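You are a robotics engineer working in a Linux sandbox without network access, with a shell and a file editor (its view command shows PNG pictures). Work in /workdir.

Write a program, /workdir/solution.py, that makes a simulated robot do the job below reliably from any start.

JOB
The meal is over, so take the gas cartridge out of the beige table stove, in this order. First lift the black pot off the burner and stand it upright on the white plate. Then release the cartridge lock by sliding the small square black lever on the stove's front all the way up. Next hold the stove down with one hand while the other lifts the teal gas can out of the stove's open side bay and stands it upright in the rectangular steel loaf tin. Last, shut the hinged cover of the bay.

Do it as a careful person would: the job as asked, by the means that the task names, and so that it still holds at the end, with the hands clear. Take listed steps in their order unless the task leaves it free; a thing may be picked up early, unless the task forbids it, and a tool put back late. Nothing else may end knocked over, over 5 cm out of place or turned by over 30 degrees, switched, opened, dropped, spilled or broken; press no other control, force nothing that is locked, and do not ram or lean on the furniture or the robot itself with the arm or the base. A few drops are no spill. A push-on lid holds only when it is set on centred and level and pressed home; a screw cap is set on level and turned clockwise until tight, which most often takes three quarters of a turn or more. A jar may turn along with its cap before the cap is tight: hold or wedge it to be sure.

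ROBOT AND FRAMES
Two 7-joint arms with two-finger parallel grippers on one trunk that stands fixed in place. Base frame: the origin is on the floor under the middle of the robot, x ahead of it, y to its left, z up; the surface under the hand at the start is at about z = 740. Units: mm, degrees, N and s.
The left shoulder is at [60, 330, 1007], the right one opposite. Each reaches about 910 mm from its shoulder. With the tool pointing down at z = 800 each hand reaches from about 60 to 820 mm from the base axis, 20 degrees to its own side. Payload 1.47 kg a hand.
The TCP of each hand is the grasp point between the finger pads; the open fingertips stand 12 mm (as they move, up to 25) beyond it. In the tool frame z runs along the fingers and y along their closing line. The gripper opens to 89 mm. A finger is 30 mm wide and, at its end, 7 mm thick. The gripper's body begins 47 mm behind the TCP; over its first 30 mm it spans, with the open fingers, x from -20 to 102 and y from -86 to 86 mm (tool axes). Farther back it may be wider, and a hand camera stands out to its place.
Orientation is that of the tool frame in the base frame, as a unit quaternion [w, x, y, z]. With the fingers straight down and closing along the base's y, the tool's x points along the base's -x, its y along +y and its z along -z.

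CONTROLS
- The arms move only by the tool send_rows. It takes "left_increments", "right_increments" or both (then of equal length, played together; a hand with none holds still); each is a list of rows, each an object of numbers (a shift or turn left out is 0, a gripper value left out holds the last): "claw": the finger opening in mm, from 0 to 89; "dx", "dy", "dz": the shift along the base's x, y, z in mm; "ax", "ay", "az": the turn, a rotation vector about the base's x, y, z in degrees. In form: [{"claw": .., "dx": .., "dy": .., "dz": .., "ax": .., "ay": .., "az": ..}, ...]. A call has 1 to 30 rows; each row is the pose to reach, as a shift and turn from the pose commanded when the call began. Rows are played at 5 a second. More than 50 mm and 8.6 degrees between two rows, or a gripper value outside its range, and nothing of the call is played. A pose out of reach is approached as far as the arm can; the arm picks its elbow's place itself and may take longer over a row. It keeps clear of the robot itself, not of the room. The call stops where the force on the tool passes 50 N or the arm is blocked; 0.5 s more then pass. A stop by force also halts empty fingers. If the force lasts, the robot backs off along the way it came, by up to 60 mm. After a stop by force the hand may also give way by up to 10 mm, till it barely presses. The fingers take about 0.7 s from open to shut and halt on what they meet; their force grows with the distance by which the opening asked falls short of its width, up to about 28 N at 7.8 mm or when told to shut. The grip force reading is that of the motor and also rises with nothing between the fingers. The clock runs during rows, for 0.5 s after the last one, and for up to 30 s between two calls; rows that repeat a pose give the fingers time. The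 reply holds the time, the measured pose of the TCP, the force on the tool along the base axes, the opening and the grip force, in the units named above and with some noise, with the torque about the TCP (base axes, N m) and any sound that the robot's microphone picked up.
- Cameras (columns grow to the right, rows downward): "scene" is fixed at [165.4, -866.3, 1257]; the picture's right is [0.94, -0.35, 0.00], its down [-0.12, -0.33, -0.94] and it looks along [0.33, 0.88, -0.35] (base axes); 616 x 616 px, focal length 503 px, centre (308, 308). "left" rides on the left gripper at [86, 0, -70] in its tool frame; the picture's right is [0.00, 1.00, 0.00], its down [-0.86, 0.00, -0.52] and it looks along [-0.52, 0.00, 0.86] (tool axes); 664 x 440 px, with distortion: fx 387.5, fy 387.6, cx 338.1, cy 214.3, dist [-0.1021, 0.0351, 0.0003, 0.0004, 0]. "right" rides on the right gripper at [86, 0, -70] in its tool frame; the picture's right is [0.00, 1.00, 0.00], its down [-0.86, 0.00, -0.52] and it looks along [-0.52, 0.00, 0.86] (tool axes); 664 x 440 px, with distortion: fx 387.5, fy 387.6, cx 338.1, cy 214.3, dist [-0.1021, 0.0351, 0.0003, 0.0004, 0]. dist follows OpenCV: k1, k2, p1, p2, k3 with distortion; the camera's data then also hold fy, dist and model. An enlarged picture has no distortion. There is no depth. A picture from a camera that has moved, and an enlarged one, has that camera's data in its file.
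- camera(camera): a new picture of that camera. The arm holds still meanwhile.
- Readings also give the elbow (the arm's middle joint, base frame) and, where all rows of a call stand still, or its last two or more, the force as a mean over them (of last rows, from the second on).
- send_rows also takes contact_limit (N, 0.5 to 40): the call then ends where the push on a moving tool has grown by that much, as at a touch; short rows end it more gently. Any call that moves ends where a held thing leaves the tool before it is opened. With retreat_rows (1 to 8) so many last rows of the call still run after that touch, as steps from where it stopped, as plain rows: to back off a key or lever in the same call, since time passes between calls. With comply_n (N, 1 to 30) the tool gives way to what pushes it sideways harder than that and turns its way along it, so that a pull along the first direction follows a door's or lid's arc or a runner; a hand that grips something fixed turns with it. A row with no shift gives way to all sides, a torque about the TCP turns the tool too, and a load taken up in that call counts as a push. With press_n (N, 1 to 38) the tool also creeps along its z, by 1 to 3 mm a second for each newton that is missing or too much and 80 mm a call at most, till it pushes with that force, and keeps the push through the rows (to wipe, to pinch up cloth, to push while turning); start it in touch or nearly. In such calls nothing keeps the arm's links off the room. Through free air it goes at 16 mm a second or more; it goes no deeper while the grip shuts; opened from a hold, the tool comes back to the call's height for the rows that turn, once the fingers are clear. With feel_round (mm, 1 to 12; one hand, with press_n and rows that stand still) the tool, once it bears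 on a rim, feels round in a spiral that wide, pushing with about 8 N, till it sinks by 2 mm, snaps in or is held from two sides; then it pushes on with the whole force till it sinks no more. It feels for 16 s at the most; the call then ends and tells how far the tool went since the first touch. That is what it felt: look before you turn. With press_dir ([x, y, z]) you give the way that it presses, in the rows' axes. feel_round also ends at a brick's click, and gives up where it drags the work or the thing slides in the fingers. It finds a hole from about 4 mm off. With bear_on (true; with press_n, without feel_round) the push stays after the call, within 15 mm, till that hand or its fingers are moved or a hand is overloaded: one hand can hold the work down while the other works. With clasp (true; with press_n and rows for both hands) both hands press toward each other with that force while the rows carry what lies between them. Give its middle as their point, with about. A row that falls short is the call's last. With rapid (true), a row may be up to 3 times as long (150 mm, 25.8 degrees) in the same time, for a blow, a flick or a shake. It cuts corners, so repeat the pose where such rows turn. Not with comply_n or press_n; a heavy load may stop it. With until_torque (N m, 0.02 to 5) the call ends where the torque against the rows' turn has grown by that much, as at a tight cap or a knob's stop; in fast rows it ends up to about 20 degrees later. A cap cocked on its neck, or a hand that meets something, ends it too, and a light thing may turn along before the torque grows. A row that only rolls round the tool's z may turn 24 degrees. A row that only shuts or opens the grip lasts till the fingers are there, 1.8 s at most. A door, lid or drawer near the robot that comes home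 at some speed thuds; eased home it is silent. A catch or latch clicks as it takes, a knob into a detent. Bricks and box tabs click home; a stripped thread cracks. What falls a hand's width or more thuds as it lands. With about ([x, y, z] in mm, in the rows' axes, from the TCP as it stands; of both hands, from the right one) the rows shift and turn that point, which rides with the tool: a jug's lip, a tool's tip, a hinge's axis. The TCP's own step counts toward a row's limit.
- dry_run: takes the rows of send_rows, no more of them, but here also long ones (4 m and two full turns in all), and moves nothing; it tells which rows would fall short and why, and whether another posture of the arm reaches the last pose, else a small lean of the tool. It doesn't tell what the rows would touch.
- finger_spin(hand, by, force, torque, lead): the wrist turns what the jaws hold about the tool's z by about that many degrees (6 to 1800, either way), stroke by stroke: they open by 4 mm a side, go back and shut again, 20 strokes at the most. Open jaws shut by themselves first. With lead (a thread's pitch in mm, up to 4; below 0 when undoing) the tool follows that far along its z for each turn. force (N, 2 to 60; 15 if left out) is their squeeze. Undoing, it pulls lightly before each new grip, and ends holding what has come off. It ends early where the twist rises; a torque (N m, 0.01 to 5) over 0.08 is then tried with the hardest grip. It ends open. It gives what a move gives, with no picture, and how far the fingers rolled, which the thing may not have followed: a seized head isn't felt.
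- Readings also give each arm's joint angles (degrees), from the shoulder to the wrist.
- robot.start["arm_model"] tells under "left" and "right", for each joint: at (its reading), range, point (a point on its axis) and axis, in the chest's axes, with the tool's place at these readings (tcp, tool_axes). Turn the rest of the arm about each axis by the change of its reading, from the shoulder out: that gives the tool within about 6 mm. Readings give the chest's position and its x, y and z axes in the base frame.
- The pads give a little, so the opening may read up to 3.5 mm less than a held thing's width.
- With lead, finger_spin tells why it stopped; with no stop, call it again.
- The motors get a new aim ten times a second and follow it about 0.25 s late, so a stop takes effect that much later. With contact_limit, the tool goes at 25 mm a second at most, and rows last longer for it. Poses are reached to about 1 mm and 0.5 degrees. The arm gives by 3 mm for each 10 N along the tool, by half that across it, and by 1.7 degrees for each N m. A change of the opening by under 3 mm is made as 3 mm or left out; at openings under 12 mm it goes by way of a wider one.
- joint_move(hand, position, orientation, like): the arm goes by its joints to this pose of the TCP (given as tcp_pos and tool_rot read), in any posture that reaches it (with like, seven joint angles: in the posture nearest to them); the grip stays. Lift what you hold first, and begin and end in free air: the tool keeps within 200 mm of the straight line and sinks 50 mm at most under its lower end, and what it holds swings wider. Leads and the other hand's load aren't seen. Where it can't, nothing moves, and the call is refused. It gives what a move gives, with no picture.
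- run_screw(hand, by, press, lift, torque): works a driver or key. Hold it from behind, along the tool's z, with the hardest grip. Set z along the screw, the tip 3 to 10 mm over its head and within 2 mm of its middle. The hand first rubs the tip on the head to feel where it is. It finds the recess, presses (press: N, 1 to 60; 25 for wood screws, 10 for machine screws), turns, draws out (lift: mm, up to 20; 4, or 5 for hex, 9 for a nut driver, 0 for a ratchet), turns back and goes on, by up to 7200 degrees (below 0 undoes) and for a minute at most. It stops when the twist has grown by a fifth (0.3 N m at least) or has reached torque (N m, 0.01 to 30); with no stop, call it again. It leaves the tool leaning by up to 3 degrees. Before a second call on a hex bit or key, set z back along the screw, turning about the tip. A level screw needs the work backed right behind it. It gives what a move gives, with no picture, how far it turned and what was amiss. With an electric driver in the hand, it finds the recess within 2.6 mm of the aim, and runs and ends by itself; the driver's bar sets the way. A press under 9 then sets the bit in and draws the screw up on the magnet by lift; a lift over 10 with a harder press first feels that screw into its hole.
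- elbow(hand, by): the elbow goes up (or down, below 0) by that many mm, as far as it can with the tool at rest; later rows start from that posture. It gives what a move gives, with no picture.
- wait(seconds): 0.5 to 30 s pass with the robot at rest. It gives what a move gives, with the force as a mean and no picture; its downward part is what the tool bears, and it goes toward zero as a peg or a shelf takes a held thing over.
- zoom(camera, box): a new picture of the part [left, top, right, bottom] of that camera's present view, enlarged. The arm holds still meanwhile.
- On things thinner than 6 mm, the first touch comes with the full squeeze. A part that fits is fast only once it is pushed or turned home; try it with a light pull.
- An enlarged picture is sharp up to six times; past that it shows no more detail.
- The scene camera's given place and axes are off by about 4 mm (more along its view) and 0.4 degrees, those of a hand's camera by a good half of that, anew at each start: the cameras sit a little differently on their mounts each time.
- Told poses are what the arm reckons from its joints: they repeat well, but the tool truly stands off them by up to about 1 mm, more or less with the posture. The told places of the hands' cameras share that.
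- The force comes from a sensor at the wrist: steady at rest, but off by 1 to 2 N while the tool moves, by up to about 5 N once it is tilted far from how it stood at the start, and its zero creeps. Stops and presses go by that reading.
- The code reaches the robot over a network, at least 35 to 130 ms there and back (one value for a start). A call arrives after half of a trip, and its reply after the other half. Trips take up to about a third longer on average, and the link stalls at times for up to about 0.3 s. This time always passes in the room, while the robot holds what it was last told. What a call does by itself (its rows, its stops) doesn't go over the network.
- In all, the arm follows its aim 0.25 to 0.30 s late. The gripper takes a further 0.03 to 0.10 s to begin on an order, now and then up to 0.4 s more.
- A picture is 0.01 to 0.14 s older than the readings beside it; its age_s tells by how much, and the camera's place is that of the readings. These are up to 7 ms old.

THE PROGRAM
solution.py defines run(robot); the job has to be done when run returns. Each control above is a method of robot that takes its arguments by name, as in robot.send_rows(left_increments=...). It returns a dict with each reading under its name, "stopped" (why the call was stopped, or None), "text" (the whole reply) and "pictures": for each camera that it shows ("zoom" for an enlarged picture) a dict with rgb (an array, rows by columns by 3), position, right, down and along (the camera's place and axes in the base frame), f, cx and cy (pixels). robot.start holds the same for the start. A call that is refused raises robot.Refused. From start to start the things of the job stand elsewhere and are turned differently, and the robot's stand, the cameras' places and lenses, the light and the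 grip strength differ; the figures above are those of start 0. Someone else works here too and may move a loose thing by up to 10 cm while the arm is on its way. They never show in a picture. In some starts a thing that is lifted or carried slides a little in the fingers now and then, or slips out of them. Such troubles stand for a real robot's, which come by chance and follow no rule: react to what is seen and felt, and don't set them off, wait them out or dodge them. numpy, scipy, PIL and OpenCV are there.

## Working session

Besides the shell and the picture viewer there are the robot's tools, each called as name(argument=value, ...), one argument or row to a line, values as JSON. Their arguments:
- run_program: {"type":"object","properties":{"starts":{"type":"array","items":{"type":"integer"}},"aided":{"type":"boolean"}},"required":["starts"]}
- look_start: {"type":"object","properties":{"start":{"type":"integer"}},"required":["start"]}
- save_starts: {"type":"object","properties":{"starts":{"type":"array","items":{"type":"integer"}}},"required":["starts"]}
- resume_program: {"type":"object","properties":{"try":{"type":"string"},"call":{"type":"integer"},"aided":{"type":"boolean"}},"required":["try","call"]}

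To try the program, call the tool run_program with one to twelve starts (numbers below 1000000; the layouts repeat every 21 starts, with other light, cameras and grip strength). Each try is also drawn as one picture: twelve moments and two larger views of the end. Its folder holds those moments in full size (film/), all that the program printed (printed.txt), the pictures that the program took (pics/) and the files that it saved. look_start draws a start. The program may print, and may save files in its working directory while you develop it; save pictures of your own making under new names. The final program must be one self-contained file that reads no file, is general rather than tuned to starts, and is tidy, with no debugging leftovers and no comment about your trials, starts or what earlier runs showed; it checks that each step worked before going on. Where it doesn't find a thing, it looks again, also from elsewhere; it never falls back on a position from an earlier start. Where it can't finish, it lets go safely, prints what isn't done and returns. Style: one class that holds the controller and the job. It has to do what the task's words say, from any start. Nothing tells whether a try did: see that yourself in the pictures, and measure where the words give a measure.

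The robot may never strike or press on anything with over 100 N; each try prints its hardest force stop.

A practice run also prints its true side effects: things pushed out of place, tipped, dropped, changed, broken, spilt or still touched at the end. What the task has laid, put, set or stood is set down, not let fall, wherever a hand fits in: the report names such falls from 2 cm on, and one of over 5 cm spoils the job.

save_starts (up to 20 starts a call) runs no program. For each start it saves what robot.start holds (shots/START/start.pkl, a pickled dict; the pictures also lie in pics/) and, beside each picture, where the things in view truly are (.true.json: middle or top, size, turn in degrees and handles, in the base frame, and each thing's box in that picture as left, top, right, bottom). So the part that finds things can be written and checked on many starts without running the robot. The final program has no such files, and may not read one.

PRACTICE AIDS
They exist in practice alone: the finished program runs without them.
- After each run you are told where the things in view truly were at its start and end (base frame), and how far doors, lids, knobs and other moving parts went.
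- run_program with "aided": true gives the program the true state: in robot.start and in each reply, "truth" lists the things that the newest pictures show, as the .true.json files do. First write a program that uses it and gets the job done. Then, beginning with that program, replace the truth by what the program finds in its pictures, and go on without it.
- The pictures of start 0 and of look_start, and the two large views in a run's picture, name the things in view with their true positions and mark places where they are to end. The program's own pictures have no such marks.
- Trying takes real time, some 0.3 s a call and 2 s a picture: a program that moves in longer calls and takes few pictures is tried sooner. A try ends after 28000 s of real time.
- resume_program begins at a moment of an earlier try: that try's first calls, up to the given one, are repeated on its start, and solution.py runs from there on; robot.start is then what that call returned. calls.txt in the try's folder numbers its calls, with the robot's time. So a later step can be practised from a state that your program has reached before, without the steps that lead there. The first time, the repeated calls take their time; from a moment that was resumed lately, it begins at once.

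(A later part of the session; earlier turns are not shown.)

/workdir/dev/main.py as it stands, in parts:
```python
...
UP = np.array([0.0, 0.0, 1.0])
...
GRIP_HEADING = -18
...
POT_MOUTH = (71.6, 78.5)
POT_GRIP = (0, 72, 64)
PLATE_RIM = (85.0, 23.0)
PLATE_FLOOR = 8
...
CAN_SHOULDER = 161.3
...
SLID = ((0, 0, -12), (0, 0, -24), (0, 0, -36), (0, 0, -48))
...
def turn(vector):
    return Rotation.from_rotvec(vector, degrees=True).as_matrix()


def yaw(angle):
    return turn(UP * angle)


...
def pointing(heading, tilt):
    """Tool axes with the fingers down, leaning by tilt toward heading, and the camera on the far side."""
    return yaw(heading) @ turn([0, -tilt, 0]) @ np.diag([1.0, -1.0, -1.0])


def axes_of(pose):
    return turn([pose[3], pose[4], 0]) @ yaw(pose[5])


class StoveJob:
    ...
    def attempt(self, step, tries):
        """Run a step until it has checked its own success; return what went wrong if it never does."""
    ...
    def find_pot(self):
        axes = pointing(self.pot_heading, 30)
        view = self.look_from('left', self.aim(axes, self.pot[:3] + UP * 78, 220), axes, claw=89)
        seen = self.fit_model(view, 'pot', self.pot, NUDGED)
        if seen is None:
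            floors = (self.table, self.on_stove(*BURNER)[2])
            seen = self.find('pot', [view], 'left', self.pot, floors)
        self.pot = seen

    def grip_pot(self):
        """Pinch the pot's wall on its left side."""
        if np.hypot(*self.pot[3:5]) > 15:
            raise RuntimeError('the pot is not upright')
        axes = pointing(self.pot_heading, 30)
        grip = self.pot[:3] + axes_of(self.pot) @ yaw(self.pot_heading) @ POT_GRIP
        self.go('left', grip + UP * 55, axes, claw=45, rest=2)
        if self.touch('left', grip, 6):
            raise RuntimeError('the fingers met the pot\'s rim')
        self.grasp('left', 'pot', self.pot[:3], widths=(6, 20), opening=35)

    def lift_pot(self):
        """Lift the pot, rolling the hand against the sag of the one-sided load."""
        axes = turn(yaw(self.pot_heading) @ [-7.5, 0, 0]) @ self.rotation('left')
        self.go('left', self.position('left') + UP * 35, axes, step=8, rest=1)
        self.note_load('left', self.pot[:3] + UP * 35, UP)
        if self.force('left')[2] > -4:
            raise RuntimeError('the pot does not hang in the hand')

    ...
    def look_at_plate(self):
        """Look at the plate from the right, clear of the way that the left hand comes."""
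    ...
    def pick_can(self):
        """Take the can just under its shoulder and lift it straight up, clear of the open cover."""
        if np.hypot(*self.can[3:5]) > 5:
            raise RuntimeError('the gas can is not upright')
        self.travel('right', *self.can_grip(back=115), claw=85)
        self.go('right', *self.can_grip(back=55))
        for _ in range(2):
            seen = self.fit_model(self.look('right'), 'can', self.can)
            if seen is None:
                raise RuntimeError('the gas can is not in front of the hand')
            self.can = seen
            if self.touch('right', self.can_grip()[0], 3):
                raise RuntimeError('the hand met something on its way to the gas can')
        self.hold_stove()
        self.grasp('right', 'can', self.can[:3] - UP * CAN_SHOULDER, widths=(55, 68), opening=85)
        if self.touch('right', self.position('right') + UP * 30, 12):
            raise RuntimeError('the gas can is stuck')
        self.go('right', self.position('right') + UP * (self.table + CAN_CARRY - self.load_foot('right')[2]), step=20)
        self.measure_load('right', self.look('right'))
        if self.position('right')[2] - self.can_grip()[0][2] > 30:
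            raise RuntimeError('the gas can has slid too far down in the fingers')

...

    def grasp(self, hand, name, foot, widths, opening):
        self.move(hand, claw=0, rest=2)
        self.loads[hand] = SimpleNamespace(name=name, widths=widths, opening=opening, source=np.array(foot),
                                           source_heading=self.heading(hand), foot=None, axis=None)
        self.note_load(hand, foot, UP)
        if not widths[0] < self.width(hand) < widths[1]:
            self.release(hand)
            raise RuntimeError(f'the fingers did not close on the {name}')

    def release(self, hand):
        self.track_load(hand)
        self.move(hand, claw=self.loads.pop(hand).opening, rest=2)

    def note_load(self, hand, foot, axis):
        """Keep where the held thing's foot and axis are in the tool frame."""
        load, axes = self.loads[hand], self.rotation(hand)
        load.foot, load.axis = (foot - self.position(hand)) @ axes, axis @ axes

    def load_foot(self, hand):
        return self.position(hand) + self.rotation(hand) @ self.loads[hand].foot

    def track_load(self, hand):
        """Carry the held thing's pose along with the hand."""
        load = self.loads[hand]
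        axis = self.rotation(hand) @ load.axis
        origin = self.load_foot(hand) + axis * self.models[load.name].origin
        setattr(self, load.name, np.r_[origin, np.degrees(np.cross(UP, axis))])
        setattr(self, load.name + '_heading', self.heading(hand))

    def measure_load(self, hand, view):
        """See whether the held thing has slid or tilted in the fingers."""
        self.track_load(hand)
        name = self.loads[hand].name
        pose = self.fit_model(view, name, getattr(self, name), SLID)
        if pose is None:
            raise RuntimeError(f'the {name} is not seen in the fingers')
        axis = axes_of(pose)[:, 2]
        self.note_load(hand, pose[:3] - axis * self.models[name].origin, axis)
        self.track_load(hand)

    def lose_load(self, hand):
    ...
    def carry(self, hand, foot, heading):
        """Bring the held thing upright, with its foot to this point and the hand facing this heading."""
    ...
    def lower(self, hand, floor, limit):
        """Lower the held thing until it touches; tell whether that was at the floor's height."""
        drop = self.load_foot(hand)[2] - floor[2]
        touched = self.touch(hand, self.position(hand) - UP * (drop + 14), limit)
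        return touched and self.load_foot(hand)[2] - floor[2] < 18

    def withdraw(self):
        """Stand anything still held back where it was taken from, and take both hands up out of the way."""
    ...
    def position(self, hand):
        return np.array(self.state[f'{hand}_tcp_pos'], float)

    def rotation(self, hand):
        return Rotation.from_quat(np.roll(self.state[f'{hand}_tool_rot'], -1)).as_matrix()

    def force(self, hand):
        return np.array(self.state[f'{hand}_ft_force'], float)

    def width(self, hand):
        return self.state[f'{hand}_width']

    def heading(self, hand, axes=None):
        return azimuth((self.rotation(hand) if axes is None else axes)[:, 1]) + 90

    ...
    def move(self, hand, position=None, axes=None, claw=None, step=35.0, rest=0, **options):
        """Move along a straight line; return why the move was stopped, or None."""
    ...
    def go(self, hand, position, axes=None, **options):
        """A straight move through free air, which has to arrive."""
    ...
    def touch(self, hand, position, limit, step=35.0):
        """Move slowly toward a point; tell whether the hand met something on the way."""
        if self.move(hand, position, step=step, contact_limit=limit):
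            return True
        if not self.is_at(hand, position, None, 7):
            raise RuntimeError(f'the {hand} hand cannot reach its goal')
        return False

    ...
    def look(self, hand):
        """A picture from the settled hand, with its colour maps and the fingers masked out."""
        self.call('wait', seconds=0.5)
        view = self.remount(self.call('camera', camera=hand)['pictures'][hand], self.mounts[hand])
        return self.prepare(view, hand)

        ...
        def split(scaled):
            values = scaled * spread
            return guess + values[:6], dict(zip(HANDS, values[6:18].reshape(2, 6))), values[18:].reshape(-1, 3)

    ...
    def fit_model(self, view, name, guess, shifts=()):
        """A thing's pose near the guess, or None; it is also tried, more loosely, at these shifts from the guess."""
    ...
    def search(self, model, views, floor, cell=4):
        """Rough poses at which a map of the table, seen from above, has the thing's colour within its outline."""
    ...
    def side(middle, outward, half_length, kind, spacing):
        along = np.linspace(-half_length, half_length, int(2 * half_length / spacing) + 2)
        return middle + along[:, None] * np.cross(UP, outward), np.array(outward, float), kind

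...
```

```bash
cd /workdir && for s in 219 221; do echo "#### $s"; awk '/>grasp/&&/pot/{p=1} p{print} /== release_lock/{exit}' runs/020_start$s/log.txt | grep -v "park>" | sed 's/move_pot>//; s/place_pot>seat_pot>//; s/attempt>attempt>//' | cut -c1-205; done
```

```text
#### 219
 30  44.3 s:grip_pot>grasp L [472.8, 163.9, 910.6] F [1.0, 2.2, 0.8] w 9.2 q [26, -14, -6, 154, -13, 10, 15] 
 31  46.8 j:find_plate>look_at_plate>travel R [629.9, -45.6, 1031.9] F [0.1, -0.1, 0.6] w 88.8 q [11, 22, -4, 105, -88, -38, 66] 
      fit v9 plate [747.1  96.  737.7   0.    0.    0. ] moved 0.9 q 0.94 
 34  49.8 s:lift_pot>go L [472.2, 163.9, 944.8] F [0.0, -0.4, -7.8] w 10.8 q [36, -20, -16, 153, 0, 16, 3] 
 35  52.4 s:carry_pot>carry>go L [699.4, 168.0, 943.9] F [-0.2, -0.1, -0.2] w 0.0 q [35, 21, -22, 107, 15, 22, 6] STOP stopped in row 10 (left hand): the held thing left the tool; the comma
!! FAILED move_pot 0 RuntimeError('the pot slipped out of the fingers')
== move_pot 1
 39  60.5 j:find_pot>travel L [664.7, 93.6, 1027.4] F [-0.1, 0.0, 0.1] w 0.0 q [26, 14, -2, 99, -18, 40, 35] 
 40  61.9 s:find_pot>travel>go L [663.8, 94.5, 932.5] F [-0.2, 0.2, 0.1] w 88.8 q [26, 20, -4, 108, -22, 26, 41] 
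      fit v10 pot [677.7 136.6 750.8  -6.9 -11.6   0. ] moved 49.9 q 0.72 
 43  65.7 s:grip_pot>go L [666.3, 215.4, 858.8] F [-0.2, -0.2, 0.0] w 45.2 q [14, 22, -5, 120, -21, 9, 30] 
 44  68.5 s:grip_pot>touch L [665.5, 216.2, 805.3] F [-0.1, -0.2, 0.0] w 45.2 q [18, 29, -9, 120, -23, 2, 34] 
 45  70.1 s:grip_pot>grasp L [666.4, 215.6, 807.7] F [-0.4, 0.4, 3.5] w 13.6 q [17, 29, -8, 120, -22, 2, 33] 
 46  72.8 j:look_at_plate>travel R [629.2, -44.7, 1031.9] F [-0.7, 0.0, 0.5] w 88.8 q [10, 21, -3, 105, -89, -37, 66] 
 49  75.8 s:lift_pot>go L [665.7, 216.8, 839.6] F [-0.1, -0.2, -8.3] w 11.6 q [1, 25, 8, 121, -16, 4, 25] 
 50  77.4 s:carry_pot>carry>go L [665.2, 216.6, 933.9] F [-0.2, 0.0, -8.3] w 11.6 q [-8, 14, 18, 119, -9, 17, 19] 
 51  79.0 s:carry_pot>carry>go L [730.8, 175.0, 933.9] F [-0.4, -0.6, -8.5] w 11.6 q [2, 26, 12, 100, -16, 24, 30] 
      fit v12 pot [748.9 103.9 866.2   1.9 -17.3   0. ] moved 16.7 q 0.67 
      fit v12 plate [747.   95.2 737.7   0.    0.    0. ] moved 0.8 q 0.04 
 54  83.9 s:place_pot>carry_pot>carry>go L [481.1, 160.5, 949.7] F [0.2, -0.4, -8.1] w 11.6 q [-6, -12, 25, 135, 18, 43, -10] 
      fit v13 plate [772.2  80.4 737.7   0.    0.    0. ] moved 0.4 q 0.94 
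 57  86.0 s:place_pot>find_plate>look_at_plate>travel>go R [653.2, -60.1, 1032.1] F [0.0, 0.8, 0.1] w 88.8 q [9, 26, -4, 98, -92, -40, 70] 
      fit v14 plate [772.4  80.2 737.7   0.    0.    0. ] moved 0.4 q 0.94 
 60  90.7 s:carry_pot>carry>go L [778.4, 153.6, 949.0] F [-0.2, 0.0, -8.3] w 11.6 q [6, 50, 14, 52, -9, 65, 20] 
      fit v15 pot [774.1  81.3 879.8   0.9  -0.7   0. ] moved 1.9 q 0.60 
      fit v15 plate [772.2  80.  737.7   0.    0.    0. ] moved 0.2 q 0.95 
 63  94.2 s:carry>go L [778.2, 152.9, 850.4] F [0.0, 0.0, -8.4] w 11.6 q [4, 54, 16, 62, -10, 52, 20] 
      fit v16 pot [773.2  80.5 781.5   0.7  -0.5   0. ] moved 1.5 q 0.59 
      fit v16 plate [772.3  79.9 737.7   0.    0.    0. ] moved 0.1 q 0.95 
 66  97.0 s:carry>go L [777.7, 153.3, 835.9] F [-0.2, -0.4, -8.3] w 11.6 q [3, 55, 16, 62, -9, 52, 20] 
 67  99.1 s:lower>touch L [777.8, 154.0, 811.1] F [0.3, 0.4, -6.5] w 11.2 q [3, 57, 16, 63, -9, 49, 19] STOP stopped in row 2 (left hand): the force on the tool changed by as much
      fit v17 pot [771.5  79.2 744.8  -0.5   0.4   0. ] moved 1.4 q 0.67 
      fit v17 plate [772.   80.1 737.7   0.    0.    0. ] moved 0.4 q 0.91 
 70 102.5 s:place_pot>release L [777.8, 153.0, 811.2] F [0.0, -0.2, 0.0] w 35.2 q [4, 56, 15, 63, -9, 48, 20] 
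 71 104.7 s:place_pot>go L [767.7, 153.2, 920.7] F [0.0, -0.1, 0.1] w 35.2 q [4, 48, 16, 61, -8, 60, 20] 
      fit v18 pot [770.8  79.6 745.2  -0.3   1.1   0. ] moved 0.9 q 0.75 
      fit v18 plate [772.   80.2 737.7   0.    0.    0. ] moved 0.1 q 0.91 
== release_lock 0
#### 221
 30  44.7 s:grip_pot>grasp L [421.1, 128.0, 912.0] F [2.0, 2.2, 1.1] w 9.2 q [30, -21, -2, 160, -18, 12, 24] 
 31  47.8 j:find_plate>look_at_plate>travel R [739.9, 21.3, 1032.4] F [-0.2, 0.4, -0.1] w 88.7 q [15, 31, 14, 86, 72, 16, -89] 
      fit v9 plate [857.9 161.9 738.3   0.    0.    0. ] moved 2.8 q 0.87 
 34  51.1 s:lift_pot>go L [420.8, 127.8, 945.9] F [0.1, 0.3, -8.3] w 10.8 q [39, -27, -12, 159, -8, 17, 14] 
 35  53.3 s:carry_pot>carry>go L [587.3, 168.5, 946.4] F [0.5, 0.6, -6.3] w 13.1 q [43, 1, -26, 132, 7, 16, 4] STOP stopped in row 8 (left hand): the held thing left the tool; the comman
!! FAILED move_pot 0 RuntimeError('the pot slipped out of the fingers')
== move_pot 1
 38  58.0 s:find_pot>travel>go L [586.8, 168.8, 1028.0] F [0.2, 0.0, 0.1] w 0.0 q [41, -6, -24, 125, -2, 30, 11] 
 39  59.5 j:find_pot>travel L [542.0, 103.3, 1028.3] F [-0.3, 0.2, 0.3] w 0.0 q [26, -8, 1, 127, -16, 34, 30] 
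 40  60.8 s:find_pot>travel>go L [541.5, 102.9, 932.0] F [0.2, 0.3, 0.3] w 88.7 q [24, 0, 2, 134, -28, 19, 41] 
      fit v10 pot [602.9  76.2 753.7   2.2   5.6   0. ] moved 37.3 q 0.11 
      fit v10 pot [630.1 153.6 739.3   0.5   0.3   0. ] moved 6.8 q 0.81 
      fit v10 pot [630.   97.6 843.7   0.1   0.8   0. ] moved 3.6 q 0.15 
 43  65.0 s:grip_pot>go L [641.7, 224.6, 859.1] F [-0.2, 0.4, 0.3] w 44.8 q [5, 18, 4, 126, -12, 5, 11] 
 44  67.9 s:grip_pot>touch L [642.0, 223.9, 803.4] F [-0.2, 0.1, 0.4] w 44.8 q [9, 26, -1, 126, -14, -3, 14] 
 45  69.6 s:grip_pot>grasp L [640.5, 224.3, 803.8] F [-2.4, 1.8, 0.8] w 12.1 q [9, 26, -1, 126, -14, -3, 14] 
 46  72.4 j:find_plate>look_at_plate>travel R [739.8, 20.9, 1032.8] F [-0.2, 0.4, 0.1] w 88.7 q [15, 31, 15, 86, 72, 16, -89] 
      fit v11 plate [858.1 161.9 738.3   0.    0.    0. ] moved 2.9 q 0.86 
 49  75.8 s:lift_pot>go L [640.9, 224.0, 839.4] F [-0.1, 0.0, -8.1] w 13.7 q [-15, 23, 23, 127, -8, 3, 5] 
 50  77.6 s:carry_pot>carry>go L [640.3, 224.1, 946.4] F [0.2, 0.7, -7.8] w 13.7 q [-27, 10, 37, 124, 2, 19, -1] 
 51  78.5 e:carry_pot>carry L [641.1, 224.5, 946.1] F [0.2, 0.3, -8.6] w 13.7 q [-27, 10, 37, 123, 2, 18, -1] 
 52  82.0 s:carry_pot>carry>go L [844.7, 230.8, 947.6] F [0.1, 0.1, -8.6] w 12.4 q [0, 48, 13, 62, -18, 41, 29] 
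      fit v12 pot [857.2 161.2 877.9   0.9   5.    0. ] moved 4.8 q 0.54 
      fit v12 plate [857.7 161.5 738.3   0.    0.    0. ] moved 0.5 q 0.90 
 55  85.5 s:carry>go L [839.4, 231.5, 852.2] F [-0.1, 0.2, -7.2] w 12.4 q [1, 51, 8, 75, -22, 19, 36] 
      fit v13 pot [859.3 163.4 780.9   1.   -0.8  -0. ] moved 3.2 q 0.54 
      fit v13 plate [857.6 161.7 738.4   0.    0.    0. ] moved 0.2 q 0.91 
 58  89.3 s:carry>go L [837.7, 232.5, 835.6] F [-0.4, 0.3, -8.0] w 12.4 q [0, 53, 9, 75, -22, 18, 35] 
 59  91.5 s:lower>touch L [838.1, 232.5, 811.1] F [1.1, -0.1, -5.7] w 12.4 q [1, 55, 8, 75, -21, 16, 35] STOP stopped in row 1 (left hand): the force on the tool changed by as much
      fit v14 pot [858.4 161.4 743.7  -0.5  -0.2   0. ] moved 0.9 q 0.51 
      fit v14 plate [856.6 161.7 738.4   0.    0.    0. ] moved 1.0 q 0.90 
 62  95.0 s:place_pot>release L [837.9, 231.5, 812.3] F [0.2, 0.3, 0.0] w 34.7 q [1, 55, 8, 75, -21, 16, 35] 
 63  96.7 s:place_pot>go L [828.1, 232.0, 922.1] F [0.5, 0.6, 0.9] w 34.7 q [-1, 43, 11, 78, -18, 26, 32] 
      fit v15 pot [857.2 160.6 745.2  -1.3   0.2   0. ] moved 2.1 q 0.65 
      fit v15 plate [856.5 161.9 738.4   0.    0.    0. ] moved 0.2 q 0.87 
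== release_lock 0
```

```bash
cd /workdir && python3 - <<'E'
import re
for s in (212,213,215,218,219,221):
    L=open(f'runs/020_start{s}/log.txt').read().split('\n'); print('##',s)
    n=0
    for i,l in enumerate(L):
        m=re.search(r' q \[(.*?)\]',l)
        if m:
            q=[int(x) for x in m[1].split(',')]
            if abs(q[2])>55 or abs(q[0])>85:
                n+=1
                if n<=(12 if s==215 else 3): print(l[:170])
E
grep -A14 "check_tin>carry>go" runs/020_start215/log.txt | tail -22 | cut -c1-190
```

```text
## 212
 60  87.0 s:release_lock>touch R [230.3, -51.0, 787.1] F [-1.3, 0.4, -0.7] w 43.6 q [-1, -22, 70, 166, -48, 10, 110] 
 61  88.8 s:release_lock R [230.2, -50.8, 787.2] F [-1.7, 1.3, -0.7] w 24.9 q [-1, -22, 70, 166, -48, 10, 110] 
## 213
 60  86.9 s:release_lock>go R [270.8, -60.5, 812.8] F [-0.1, -0.1, 0.1] w 43.5 q [4, -22, 57, 167, -43, 10, 96] 
 61  88.8 s:release_lock>touch R [284.1, -60.2, 785.9] F [-0.3, 0.1, 0.4] w 43.5 q [-24, -22, 80, 163, -59, 2, 111] 
 62  90.8 s:release_lock R [283.5, -60.7, 786.2] F [-0.6, -0.2, 1.0] w 24.8 q [-24, -22, 80, 163, -59, 3, 111] 
## 215
 94 137.8 s:move_can>place_can>check_tin>carry>go R [612.0, -277.4, 1076.0] F [-0.9, -0.8, -1.4] w 60.8 q [62, -20, -57, 132, -55, 14, 42] 
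 98 143.5 s:move_can>place_can>carry>go R [835.5, -256.0, 1074.4] F [-0.6, -0.9, -1.1] w 60.8 q [155, -38, -138, 78, -48, 26, 28] 
 99 144.8 e:move_can>place_can>carry R [835.2, -256.2, 1074.7] F [-0.5, -1.1, -1.6] w 60.8 q [170, -32, -160, 80, -22, 21, 14] 
100 146.2 s:move_can>place_can>carry>go R [834.6, -255.3, 978.4] F [-0.5, -1.3, -1.0] w 60.8 q [167, -39, -159, 85, -44, 10, 32] 
103 148.9 s:move_can>place_can>carry>go R [835.4, -256.2, 956.9] F [-0.7, -1.3, -1.3] w 60.8 q [167, -41, -160, 85, -49, 8, 37] 
104 150.7 s:move_can>place_can>lower>touch R [835.9, -256.4, 942.3] F [-0.9, -0.8, 0.9] w 60.8 q [167, -43, -160, 85, -55, 7, 42] STOP stopped in row 1 (right hand): the 
105 151.7 s:move_can>place_can>go R [835.1, -256.7, 961.0] F [-0.5, -1.3, -1.2] w 60.8 q [162, -42, -154, 84, -56, 11, 40] 
106 152.7 s:move_can>place_can>carry>go R [832.4, -253.9, 978.0] F [-0.6, -0.9, -1.1] w 60.8 q [159, -42, -148, 84, -58, 14, 40] 
109 155.2 s:move_can>place_can>carry>go R [832.0, -254.1, 958.9] F [-1.1, -0.7, -0.3] w 60.8 q [159, -43, -148, 84, -64, 13, 45] 
110 159.1 s:move_can>place_can>lower>touch R [832.5, -254.2, 886.6] F [0.2, -1.1, 1.0] w 60.8 q [156, -53, -144, 81, -88, 14, 62] STOP stopped in row 3 (right hand): the 
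111 160.5 s:move_can>place_can>release R [832.2, -254.2, 886.8] F [-0.5, -1.2, 1.8] w 84.4 q [156, -53, -144, 81, -88, 13, 62] 
112 162.2 s:move_can>place_can>go R [744.0, -263.0, 959.7] F [-0.5, -1.4, 1.7] w 84.4 q [141, -32, -134, 104, -87, 11, 68] 
## 218
 95 137.5 s:move_can>place_can>check_tin>carry>go R [618.7, -233.1, 1075.3] F [-0.1, 0.0, -3.4] w 60.8 q [71, -18, -62, 130, -54, 13, 41] 
## 219
132 190.3 s:move_can>place_can>go R [625.3, -297.2, 969.0] F [0.4, -0.1, 0.4] w 84.4 q [-47, 5, 58, 139, 39, -14, -36] 
135 193.8 s:move_can>can_in_tin>travel>go R [582.7, -300.7, 997.5] F [-0.3, 0.4, 0.3] w 84.4 q [-103, 9, 122, 130, 103, -18, -100] 
141 199.7 s:shut_cover>find_stove>look_at_stove>travel>go R [583.5, -300.5, 1027.6] F [0.1, 0.1, -0.2] w 84.4 q [-91, 17, 114, 124, 111, -27, -113] 
## 221
127 184.7 s:move_can>place_can>go R [524.5, -50.9, 982.5] F [-0.1, 0.2, -0.4] w 84.4 q [-74, 6, 117, 140, 58, -15, -53] 
128 185.6 s:move_can>find_can>travel>go R [527.3, -47.9, 962.8] F [-0.6, 0.4, -0.2] w 84.4 q [-53, 5, 93, 143, 38, -16, -35] 
131 188.9 s:move_can>can_in_tin>travel>go R [492.7, -70.0, 998.0] F [0.0, 0.3, -0.3] w 84.4 q [-87, 13, 135, 136, 98, -19, -94] 
 93 135.0 s:move_can>place_can>check_tin>carry>go R [395.6, -113.4, 1075.8] F [-0.6, -1.7, -2.1] w 60.8 q [57, -31, -1, 141, -54, 65, 96] 
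 94 137.8 s:move_can>place_can>check_tin>carry>go R [612.0, -277.4, 1076.0] F [-0.9, -0.8, -1.4] w 60.8 q [62, -20, -57, 132, -55, 14, 42] 
 95 138.9 e:move_can>place_can>check_tin>carry R [611.3, -277.3, 1075.4] F [-0.7, -1.2, -1.5] w 60.8 q [55, -18, -51, 133, -49, 12, 37] 
      fit v21 can [ 620.6 -276.5 1090.8   -0.2   -0.3    0. ] moved 0.8 q 0.76 
      fit v21 tin [ 844.3 -254.5  739.4    0.     0.   155.9] moved 0.4 q 0.80 
      fit v21 tin [ 844.  -254.7  739.9    0.     0.   155.9] moved 1.3 q 0.80 
 98 143.5 s:move_can>place_can>carry>go R [835.5, -256.0, 1074.4] F [-0.6, -0.9, -1.1] w 60.8 q [155, -38, -138, 78, -48, 26, 28] 
 99 144.8 e:move_can>place_can>carry R [835.2, -256.2, 1074.7] F [-0.5, -1.1, -1.6] w 60.8 q [170, -32, -160, 80, -22, 21, 14] 
100 146.2 s:move_can>place_can>carry>go R [834.6, -255.3, 978.4] F [-0.5, -1.3, -1.0] w 60.8 q [167, -39, -159, 85, -44, 10, 32] 
      fit v22 can [ 843.5 -254.2  993.4   -0.1   -0.1    0. ] moved 0.6 q 0.79 
103 148.9 s:move_can>place_can>carry>go R [835.4, -256.2, 956.9] F [-0.7, -1.3, -1.3] w 60.8 q [167, -41, -160, 85, -49, 8, 37] 
104 150.7 s:move_can>place_can>lower>touch R [835.9, -256.4, 942.3] F [-0.9, -0.8, 0.9] w 60.8 q [167, -43, -160, 85, -55, 7, 42] STOP stopped in row 1 (right hand): the force on the tool ch
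105 151.7 s:move_can>place_can>go R [835.1, -256.7, 961.0] F [-0.5, -1.3, -1.2] w 60.8 q [162, -42, -154, 84, -56, 11, 40] 
106 152.7 s:move_can>place_can>carry>go R [832.4, -253.9, 978.0] F [-0.6, -0.9, -1.1] w 60.8 q [159, -42, -148, 84, -58, 14, 40] 
      fit v23 can [ 841.1 -252.8  993.5   -0.1    0.1    0. ] moved 0.2 q 0.77 
109 155.2 s:move_can>place_can>carry>go R [832.0, -254.1, 958.9] F [-1.1, -0.7, -0.3] w 60.8 q [159, -43, -148, 84, -64, 13, 45] 
```

```bash
cd /workdir && cat > dev/e5.py <<'E'


class Exp(Debug):
    def run(s):
        s.attempt(s.survey,1); out=open('exp.txt','w',buffering=1)
        for z,roll,sag in CASES:
            try:
                s.find_pot(); home=s.pot.copy()
                s.plate=np.r_[home[:3],0,0,0]; s.look_at_plate()
                H=yaw(s.pot_heading)
                axes=turn(H@[-roll,0,0])@pointing(s.pot_heading,30)
                grip=s.pot[:3]+H@(0,74.5-2.5+(z-64)*np.tan(np.radians(roll))*0.5,z)
                s.go('left',grip+UP*(119-z),axes,claw=45,rest=2)
                hit=s.touch('left',grip,6); at=s.position('left')[2]-home[2]
                s.grasp('left','pot',s.pot[:3],widths=(1,25),opening=35)
                w0,f0=s.width('left'),s.force('left'); m0=s.state['left_moment']
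                p0=s.fit_model(s.look('right'),'pot',home,SLID)
                s.go('left',s.position('left')+UP*35,turn(H@[-sag,0,0])@s.rotation('left'),step=8,rest=1)
                s.note_load('left',home[:3]+UP*35,UP); s.measure_load('left',s.look('right'))
                loc=lambda p,dz=0:(((p[:3]-home[:3]-UP*dz)@H).round(1),(np.r_[p[3:5],0]@H)[:2].round(1))
                print((z,roll,sag),'hit',hit,'at %.1f'%at,'w',w0,s.width('left'),'F',f0,m0,'gripped',*loc(p0),'lifted',*loc(s.pot,35),'F',s.force('left'),file=out)
                s.carry('left',home[:3]+UP*25,s.heading('left')); s.lower('left',home[:3],6); s.release('left')
                s.go('left',s.position('left')+UP*100); s.pot=home; s.pot_heading=s.stove[5]+GRIP_HEADING
            except RuntimeError as e:
                print((z,roll,sag),'ERR',e,file=out); s.withdraw(); s.pot_heading=s.stove[5]+GRIP_HEADING
CASES=[(64,0,7.5),(58,0,7.5),(54,0,7.5),(54,6,7.5),(51,6,7.5),(51,10,7.5),(51,3,5),(49,8,5)]


def run(robot):
    np.set_printoptions(suppress=True,linewidth=200)
    Exp(robot).run()
E
cat dev/main.py dev/dbg.py dev/e5.py > solution.py
```

```text
(no output)
```

run_program(
  starts=[222],
  aided=true,
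)

```text
start 222: the program ran to its end; ended at 238 s after 167 calls; force stops 0; side effects: none; picture: runs/021_start222/film.png
truly, at the start (base frame, mm): earthenware pot middle [450.0, 95.0, 887.0], turned 90.0 degrees; lunch plate middle [779.0, 93.0, 751.0], turned 169.0 degrees; gas can lock lever middle [308.0, 3.0, 774.0], slid to 25.0 (shut 0.0, open 25.0); table gas stove middle [450.0, 50.0, 794.0], turned -90.0 degrees; butane can middle [452.0, -66.0, 844.0], turned 90.0 degrees; steel loaf tin middle [868.0, -128.0, 770.0], turned -31.0 degrees; gas can cover middle [453.0, -128.0, 870.0], turned to 110.0 degrees (shut 0.0, open 110.0); gas can claw middle [394.0, -54.0, 818.0], slid to 50.0 (shut 0.0, open 50.0); rice bowl middle [430.0, 300.0, 768.0], turned 90.0 degrees; gas regulator pin middle [346.0, -66.0, 784.0], slid to 0.0 (shut 0.0, open 2.0); table gas stove knob knob middle [309.0, -65.0, 783.0], turned to 0.0 degrees (shut 0.0, open 150.0); spoon middle [449.0, 400.0, 743.0], turned 8.0 degrees; chopstick middle [450.0, 440.0, 741.0], turned 8.0 degrees; chopstick middle [450.0, 456.0, 741.0], turned 8.0 degrees; chilli middle [459.0, -360.0, 752.0], turned 102.0 degrees; chilli middle [490.0, -362.0, 752.0], turned 98.0 degrees
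truly, at the end (base frame, mm): earthenware pot middle [452.0, 87.0, 887.0], turned 78.0 degrees; lunch plate middle [779.0, 93.0, 751.0], turned 169.0 degrees; gas can lock lever middle [309.0, 3.0, 774.0], slid to 25.0 (shut 0.0, open 25.0); table gas stove middle [450.0, 50.0, 794.0], turned -90.0 degrees; butane can middle [452.0, -66.0, 844.0], turned 90.0 degrees; steel loaf tin middle [868.0, -128.0, 770.0], turned -31.0 degrees; gas can cover middle [453.0, -128.0, 870.0], turned to 110.0 degrees (shut 0.0, open 110.0); rice bowl middle [430.0, 300.0, 768.0], turned 90.0 degrees; gas can claw middle [394.0, -54.0, 818.0], slid to 50.0 (shut 0.0, open 50.0); gas regulator pin middle [346.0, -66.0, 784.0], slid to 0.0 (shut 0.0, open 2.0); table gas stove knob knob middle [309.0, -65.0, 783.0], turned to 0.0 degrees (shut 0.0, open 150.0); spoon middle [449.0, 400.0, 743.0], turned 8.0 degrees; chopstick middle [450.0, 440.0, 741.0], turned 8.0 degrees; chopstick middle [450.0, 456.0, 741.0], turned 8.0 degrees
truly, parts that move: gas can lock lever slides from 0 (shut) to 25 (open) mm: 25 at the start, 25 to 25 on the way, 25 at the end; gas can cover turns from 0 (shut) to 110 (open) degrees: 110 at the start, 110 to 110 on the way, 110 at the end; gas can claw slides from 0 (shut) to 50 (open) mm: 50 at the start, 50 to 50 on the way, 50 at the end; gas regulator pin slides from 0 (shut) to 2 (open) mm: 0 at the start, 0 to 0 on the way, 0 at the end; table gas stove knob knob turns from 0 (shut) to 150 (open) degrees: 0 at the start, 0 to 0 on the way, 0 at the end
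```

```bash
cd /workdir && cp dev/main.py solution.py; cat runs/021_*/exp.txt
```

```text
(64, 0, 7.5) hit False at 63.8 w 9.1 10.8 F [1.4 1.1 1.4] [-0.25, 0.11, 0.1] gripped [ 0.7  0.7 -1.7] [ 0.9 -0.6] lifted [ 0.6 -0.3 -1.5] [ 0.4 -0.3] F [-0.5 -1.  -8.1]
(58, 0, 7.5) hit False at 58.3 w 9.7 10.4 F [0.3 2.1 5. ] [-0.57, 0.4, -0.05] gripped [ 0.6  1.3 -0.6] [ 1.8 -0.2] lifted [-0.3  0.1 -1.3] [-0.2 -0.2] F [-1.  -0.8 -8.2]
(54, 0, 7.5) hit False at 54.3 w 12.3 10.1 F [-1.6  2.2  6. ] [-0.73, 0.35, -0.17] gripped [ 0.7  1.9 -0.2] [1.7 0. ] lifted [ 1.3  0.1 -1.1] [-0.1 -0.3] F [-0.8 -0.6 -7.9]
(54, 6, 7.5) hit False at 54.1 w 10.1 10.4 F [-1.2  1.2  0.9] [-0.27, 0.07, -0.09] gripped [ 0.9  1.3 -0.9] [ 0.9 -0.5] lifted [ 0.9 -3.5  5.4] [-4.9 -0.5] F [-1.1 -0.6 -8.3]
(51, 6, 7.5) hit False at 51.5 w 11.6 11.2 F [-0.3 -0.1  0.1] [-0.11, -0.16, 0.16] gripped [ 1.4  1.7 -1.1] [ 1.1 -0.5] lifted [-0.6 -2.1  4. ] [-3.3 -1.3] F [-0.8 -1.2 -7.8]
(51, 10, 7.5) hit False at 51.1 w 12.0 12.0 F [-1.3 -3.4  1.3] [0.31, -0.03, 0.07] gripped [-0.6 -0.5 -1.2] [ 0.2 -1.2] lifted [-1.6 -5.8  8.8] [-7.1 -1. ] F [-1.  -0.7 -8. ]
(51, 3, 5) hit False at 51.8 w 14.1 12.7 F [-2.   1.7  5.2] [-0.54, 0.07, -0.21] gripped [ 0.1  1.5 -0.3] [1.8 0.1] lifted [-0.9  1.  -2.3] [ 1.1 -1.1] F [-0.9 -1.1 -8. ]
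(49, 8, 5) hit False at 49.1 w 14.4 14.4 F [-0.5  1.   0.2] [-0.07, 0.05, 0.02] gripped [-2.4  0.5 -1.9] [ 0.8 -1. ] lifted [-3.9 -1.9  1.5] [-1.8 -1.4] F [-0.3 -0.9 -8. ]
```

```bash
cd /workdir && cp dev/main.py dev/main_020.py && python3 - <<'E'
p='dev/main.py'; s=open(p).read()
def rep(a,b):
    global s
    assert s.count(a)==1,(s.count(a),a); s=s.replace(a,b)
rep("POT_GRIP = (0, 72, 64)\n","POT_GRIP = (0, 71.5, 53)\nPOT_WALL_SLOPE = 6\nPOT_SAG = 3\n")
rep('''        """Pinch the pot's wall on its left side."""''','''        """Pinch the pot's wall on its left side, as deep as its rounded bottom allows."""''')
rep("""        axes = pointing(self.pot_heading, 30)
        grip = self.pot[:3] + axes_of(self.pot) @ yaw(self.pot_heading) @ POT_GRIP
        self.go('left', grip + UP * 55, axes, claw=45, rest=2)
""","""        frame = axes_of(self.pot) @ yaw(self.pot_heading)
        axes = frame @ turn([-POT_WALL_SLOPE, 0, 0]) @ pointing(0, 30)
        grip = self.pot[:3] + frame @ POT_GRIP
        self.go('left', grip + frame[:, 2] * 66, axes, claw=45, rest=2)
""")
rep("self.grasp('left', 'pot', self.pot[:3], widths=(6, 20), opening=35)","self.grasp('left', 'pot', widths=(6, 20), opening=35)")
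rep("""        axes = turn(yaw(self.pot_heading) @ [-7.5, 0, 0]) @ self.rotation('left')
""","""        axes = turn(yaw(self.pot_heading) @ [-POT_SAG, 0, 0]) @ self.rotation('left')
        lifted = self.pot + np.r_[UP * 35, 0, 0, 0]
""")
rep("self.note_load('left', self.pot[:3] + UP * 35, UP)","self.note_load('left', lifted)")
rep("self.grasp('right', 'can', self.can[:3] - UP * CAN_SHOULDER, widths=(55, 68), opening=85)","self.grasp('right', 'can', widths=(55, 68), opening=85)")
rep("""    def grasp(self, hand, name, foot, widths, opening):
        self.move(hand, claw=0, rest=2)
        self.loads[hand] = SimpleNamespace(name=name, widths=widths, opening=opening, source=np.array(foot),
                                           source_heading=self.heading(hand), foot=None, axis=None)
        self.note_load(hand, foot, UP)
""","""    def grasp(self, hand, name, widths, opening):
        self.move(hand, claw=0, rest=2)
        load = self.loads[hand] = SimpleNamespace(name=name, widths=widths, opening=opening)
        self.note_load(hand, getattr(self, name))
        load.source, load.source_heading = self.load_foot(hand), self.heading(hand)
""")
rep("""    def note_load(self, hand, foot, axis):
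        \"\"\"Keep where the held thing's foot and axis are in the tool frame.\"\"\"
        load, axes = self.loads[hand], self.rotation(hand)
""","""    def note_load(self, hand, pose):
        \"\"\"Keep where the foot and the axis of a held thing with this pose are in the tool frame.\"\"\"
        load, axes, axis = self.loads[hand], self.rotation(hand), axes_of(pose)[:, 2]
        foot = pose[:3] - axis * self.models[load.name].origin
""")
rep("""        axis = axes_of(pose)[:, 2]
        self.note_load(hand, pose[:3] - axis * self.models[name].origin, axis)
        self.track_load(hand)
""","""        self.note_load(hand, pose)
        self.track_load(hand)
""")
open(p,'w').write(s)
E
grep -n "def heading" -A3 dev/main.py; sed -n '/def find_pot/,/def place_pot/p' dev/main.py; cat dev/main.py dev/dbg.py > solution.py; python3 -c "import solution"
```

```text
619:    def heading(self, hand, axes=None):
620-        return azimuth((self.rotation(hand) if axes is None else axes)[:, 1]) + 90
621-
622-    def reach_heading(self, hand, point):
    def find_pot(self):
        axes = pointing(self.pot_heading, 30)
        view = self.look_from('left', self.aim(axes, self.pot[:3] + UP * 78, 220), axes, claw=89)
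        seen = self.fit_model(view, 'pot', self.pot, NUDGED)
        if seen is None:
            floors = (self.table, self.on_stove(*BURNER)[2])
            seen = self.find('pot', [view], 'left', self.pot, floors)
        self.pot = seen

    def grip_pot(self):
        """Pinch the pot's wall on its left side, as deep as its rounded bottom allows."""
        if np.hypot(*self.pot[3:5]) > 15:
            raise RuntimeError('the pot is not upright')
        frame = axes_of(self.pot) @ yaw(self.pot_heading)
        axes = frame @ turn([-POT_WALL_SLOPE, 0, 0]) @ pointing(0, 30)
        grip = self.pot[:3] + frame @ POT_GRIP
        self.go('left', grip + frame[:, 2] * 66, axes, claw=45, rest=2)
        if self.touch('left', grip, 6):
            raise RuntimeError('the fingers met the pot\'s rim')
        self.grasp('left', 'pot', widths=(6, 20), opening=35)

    def lift_pot(self):
        """Lift the pot, rolling the hand against the sag of the one-sided load."""
        axes = turn(yaw(self.pot_heading) @ [-POT_SAG, 0, 0]) @ self.rotation('left')
        lifted = self.pot + np.r_[UP * 35, 0, 0, 0]
        self.go('left', self.position('left') + UP * 35, axes, step=8, rest=1)
        self.note_load('left', lifted)
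        if self.force('left')[2] > -4:
            raise RuntimeError('the pot does not hang in the hand')

    def place_pot(self):
```

```bash
cd /workdir && sed -i "s/if np.hypot(\*self.pot\[3:5\]) > 15:/if np.hypot(*self.pot[3:5]) > 25:/" dev/main.py && cat dev/main.py dev/dbg.py > solution.py && python3 -c "import solution"
```

```text
(no output)
```

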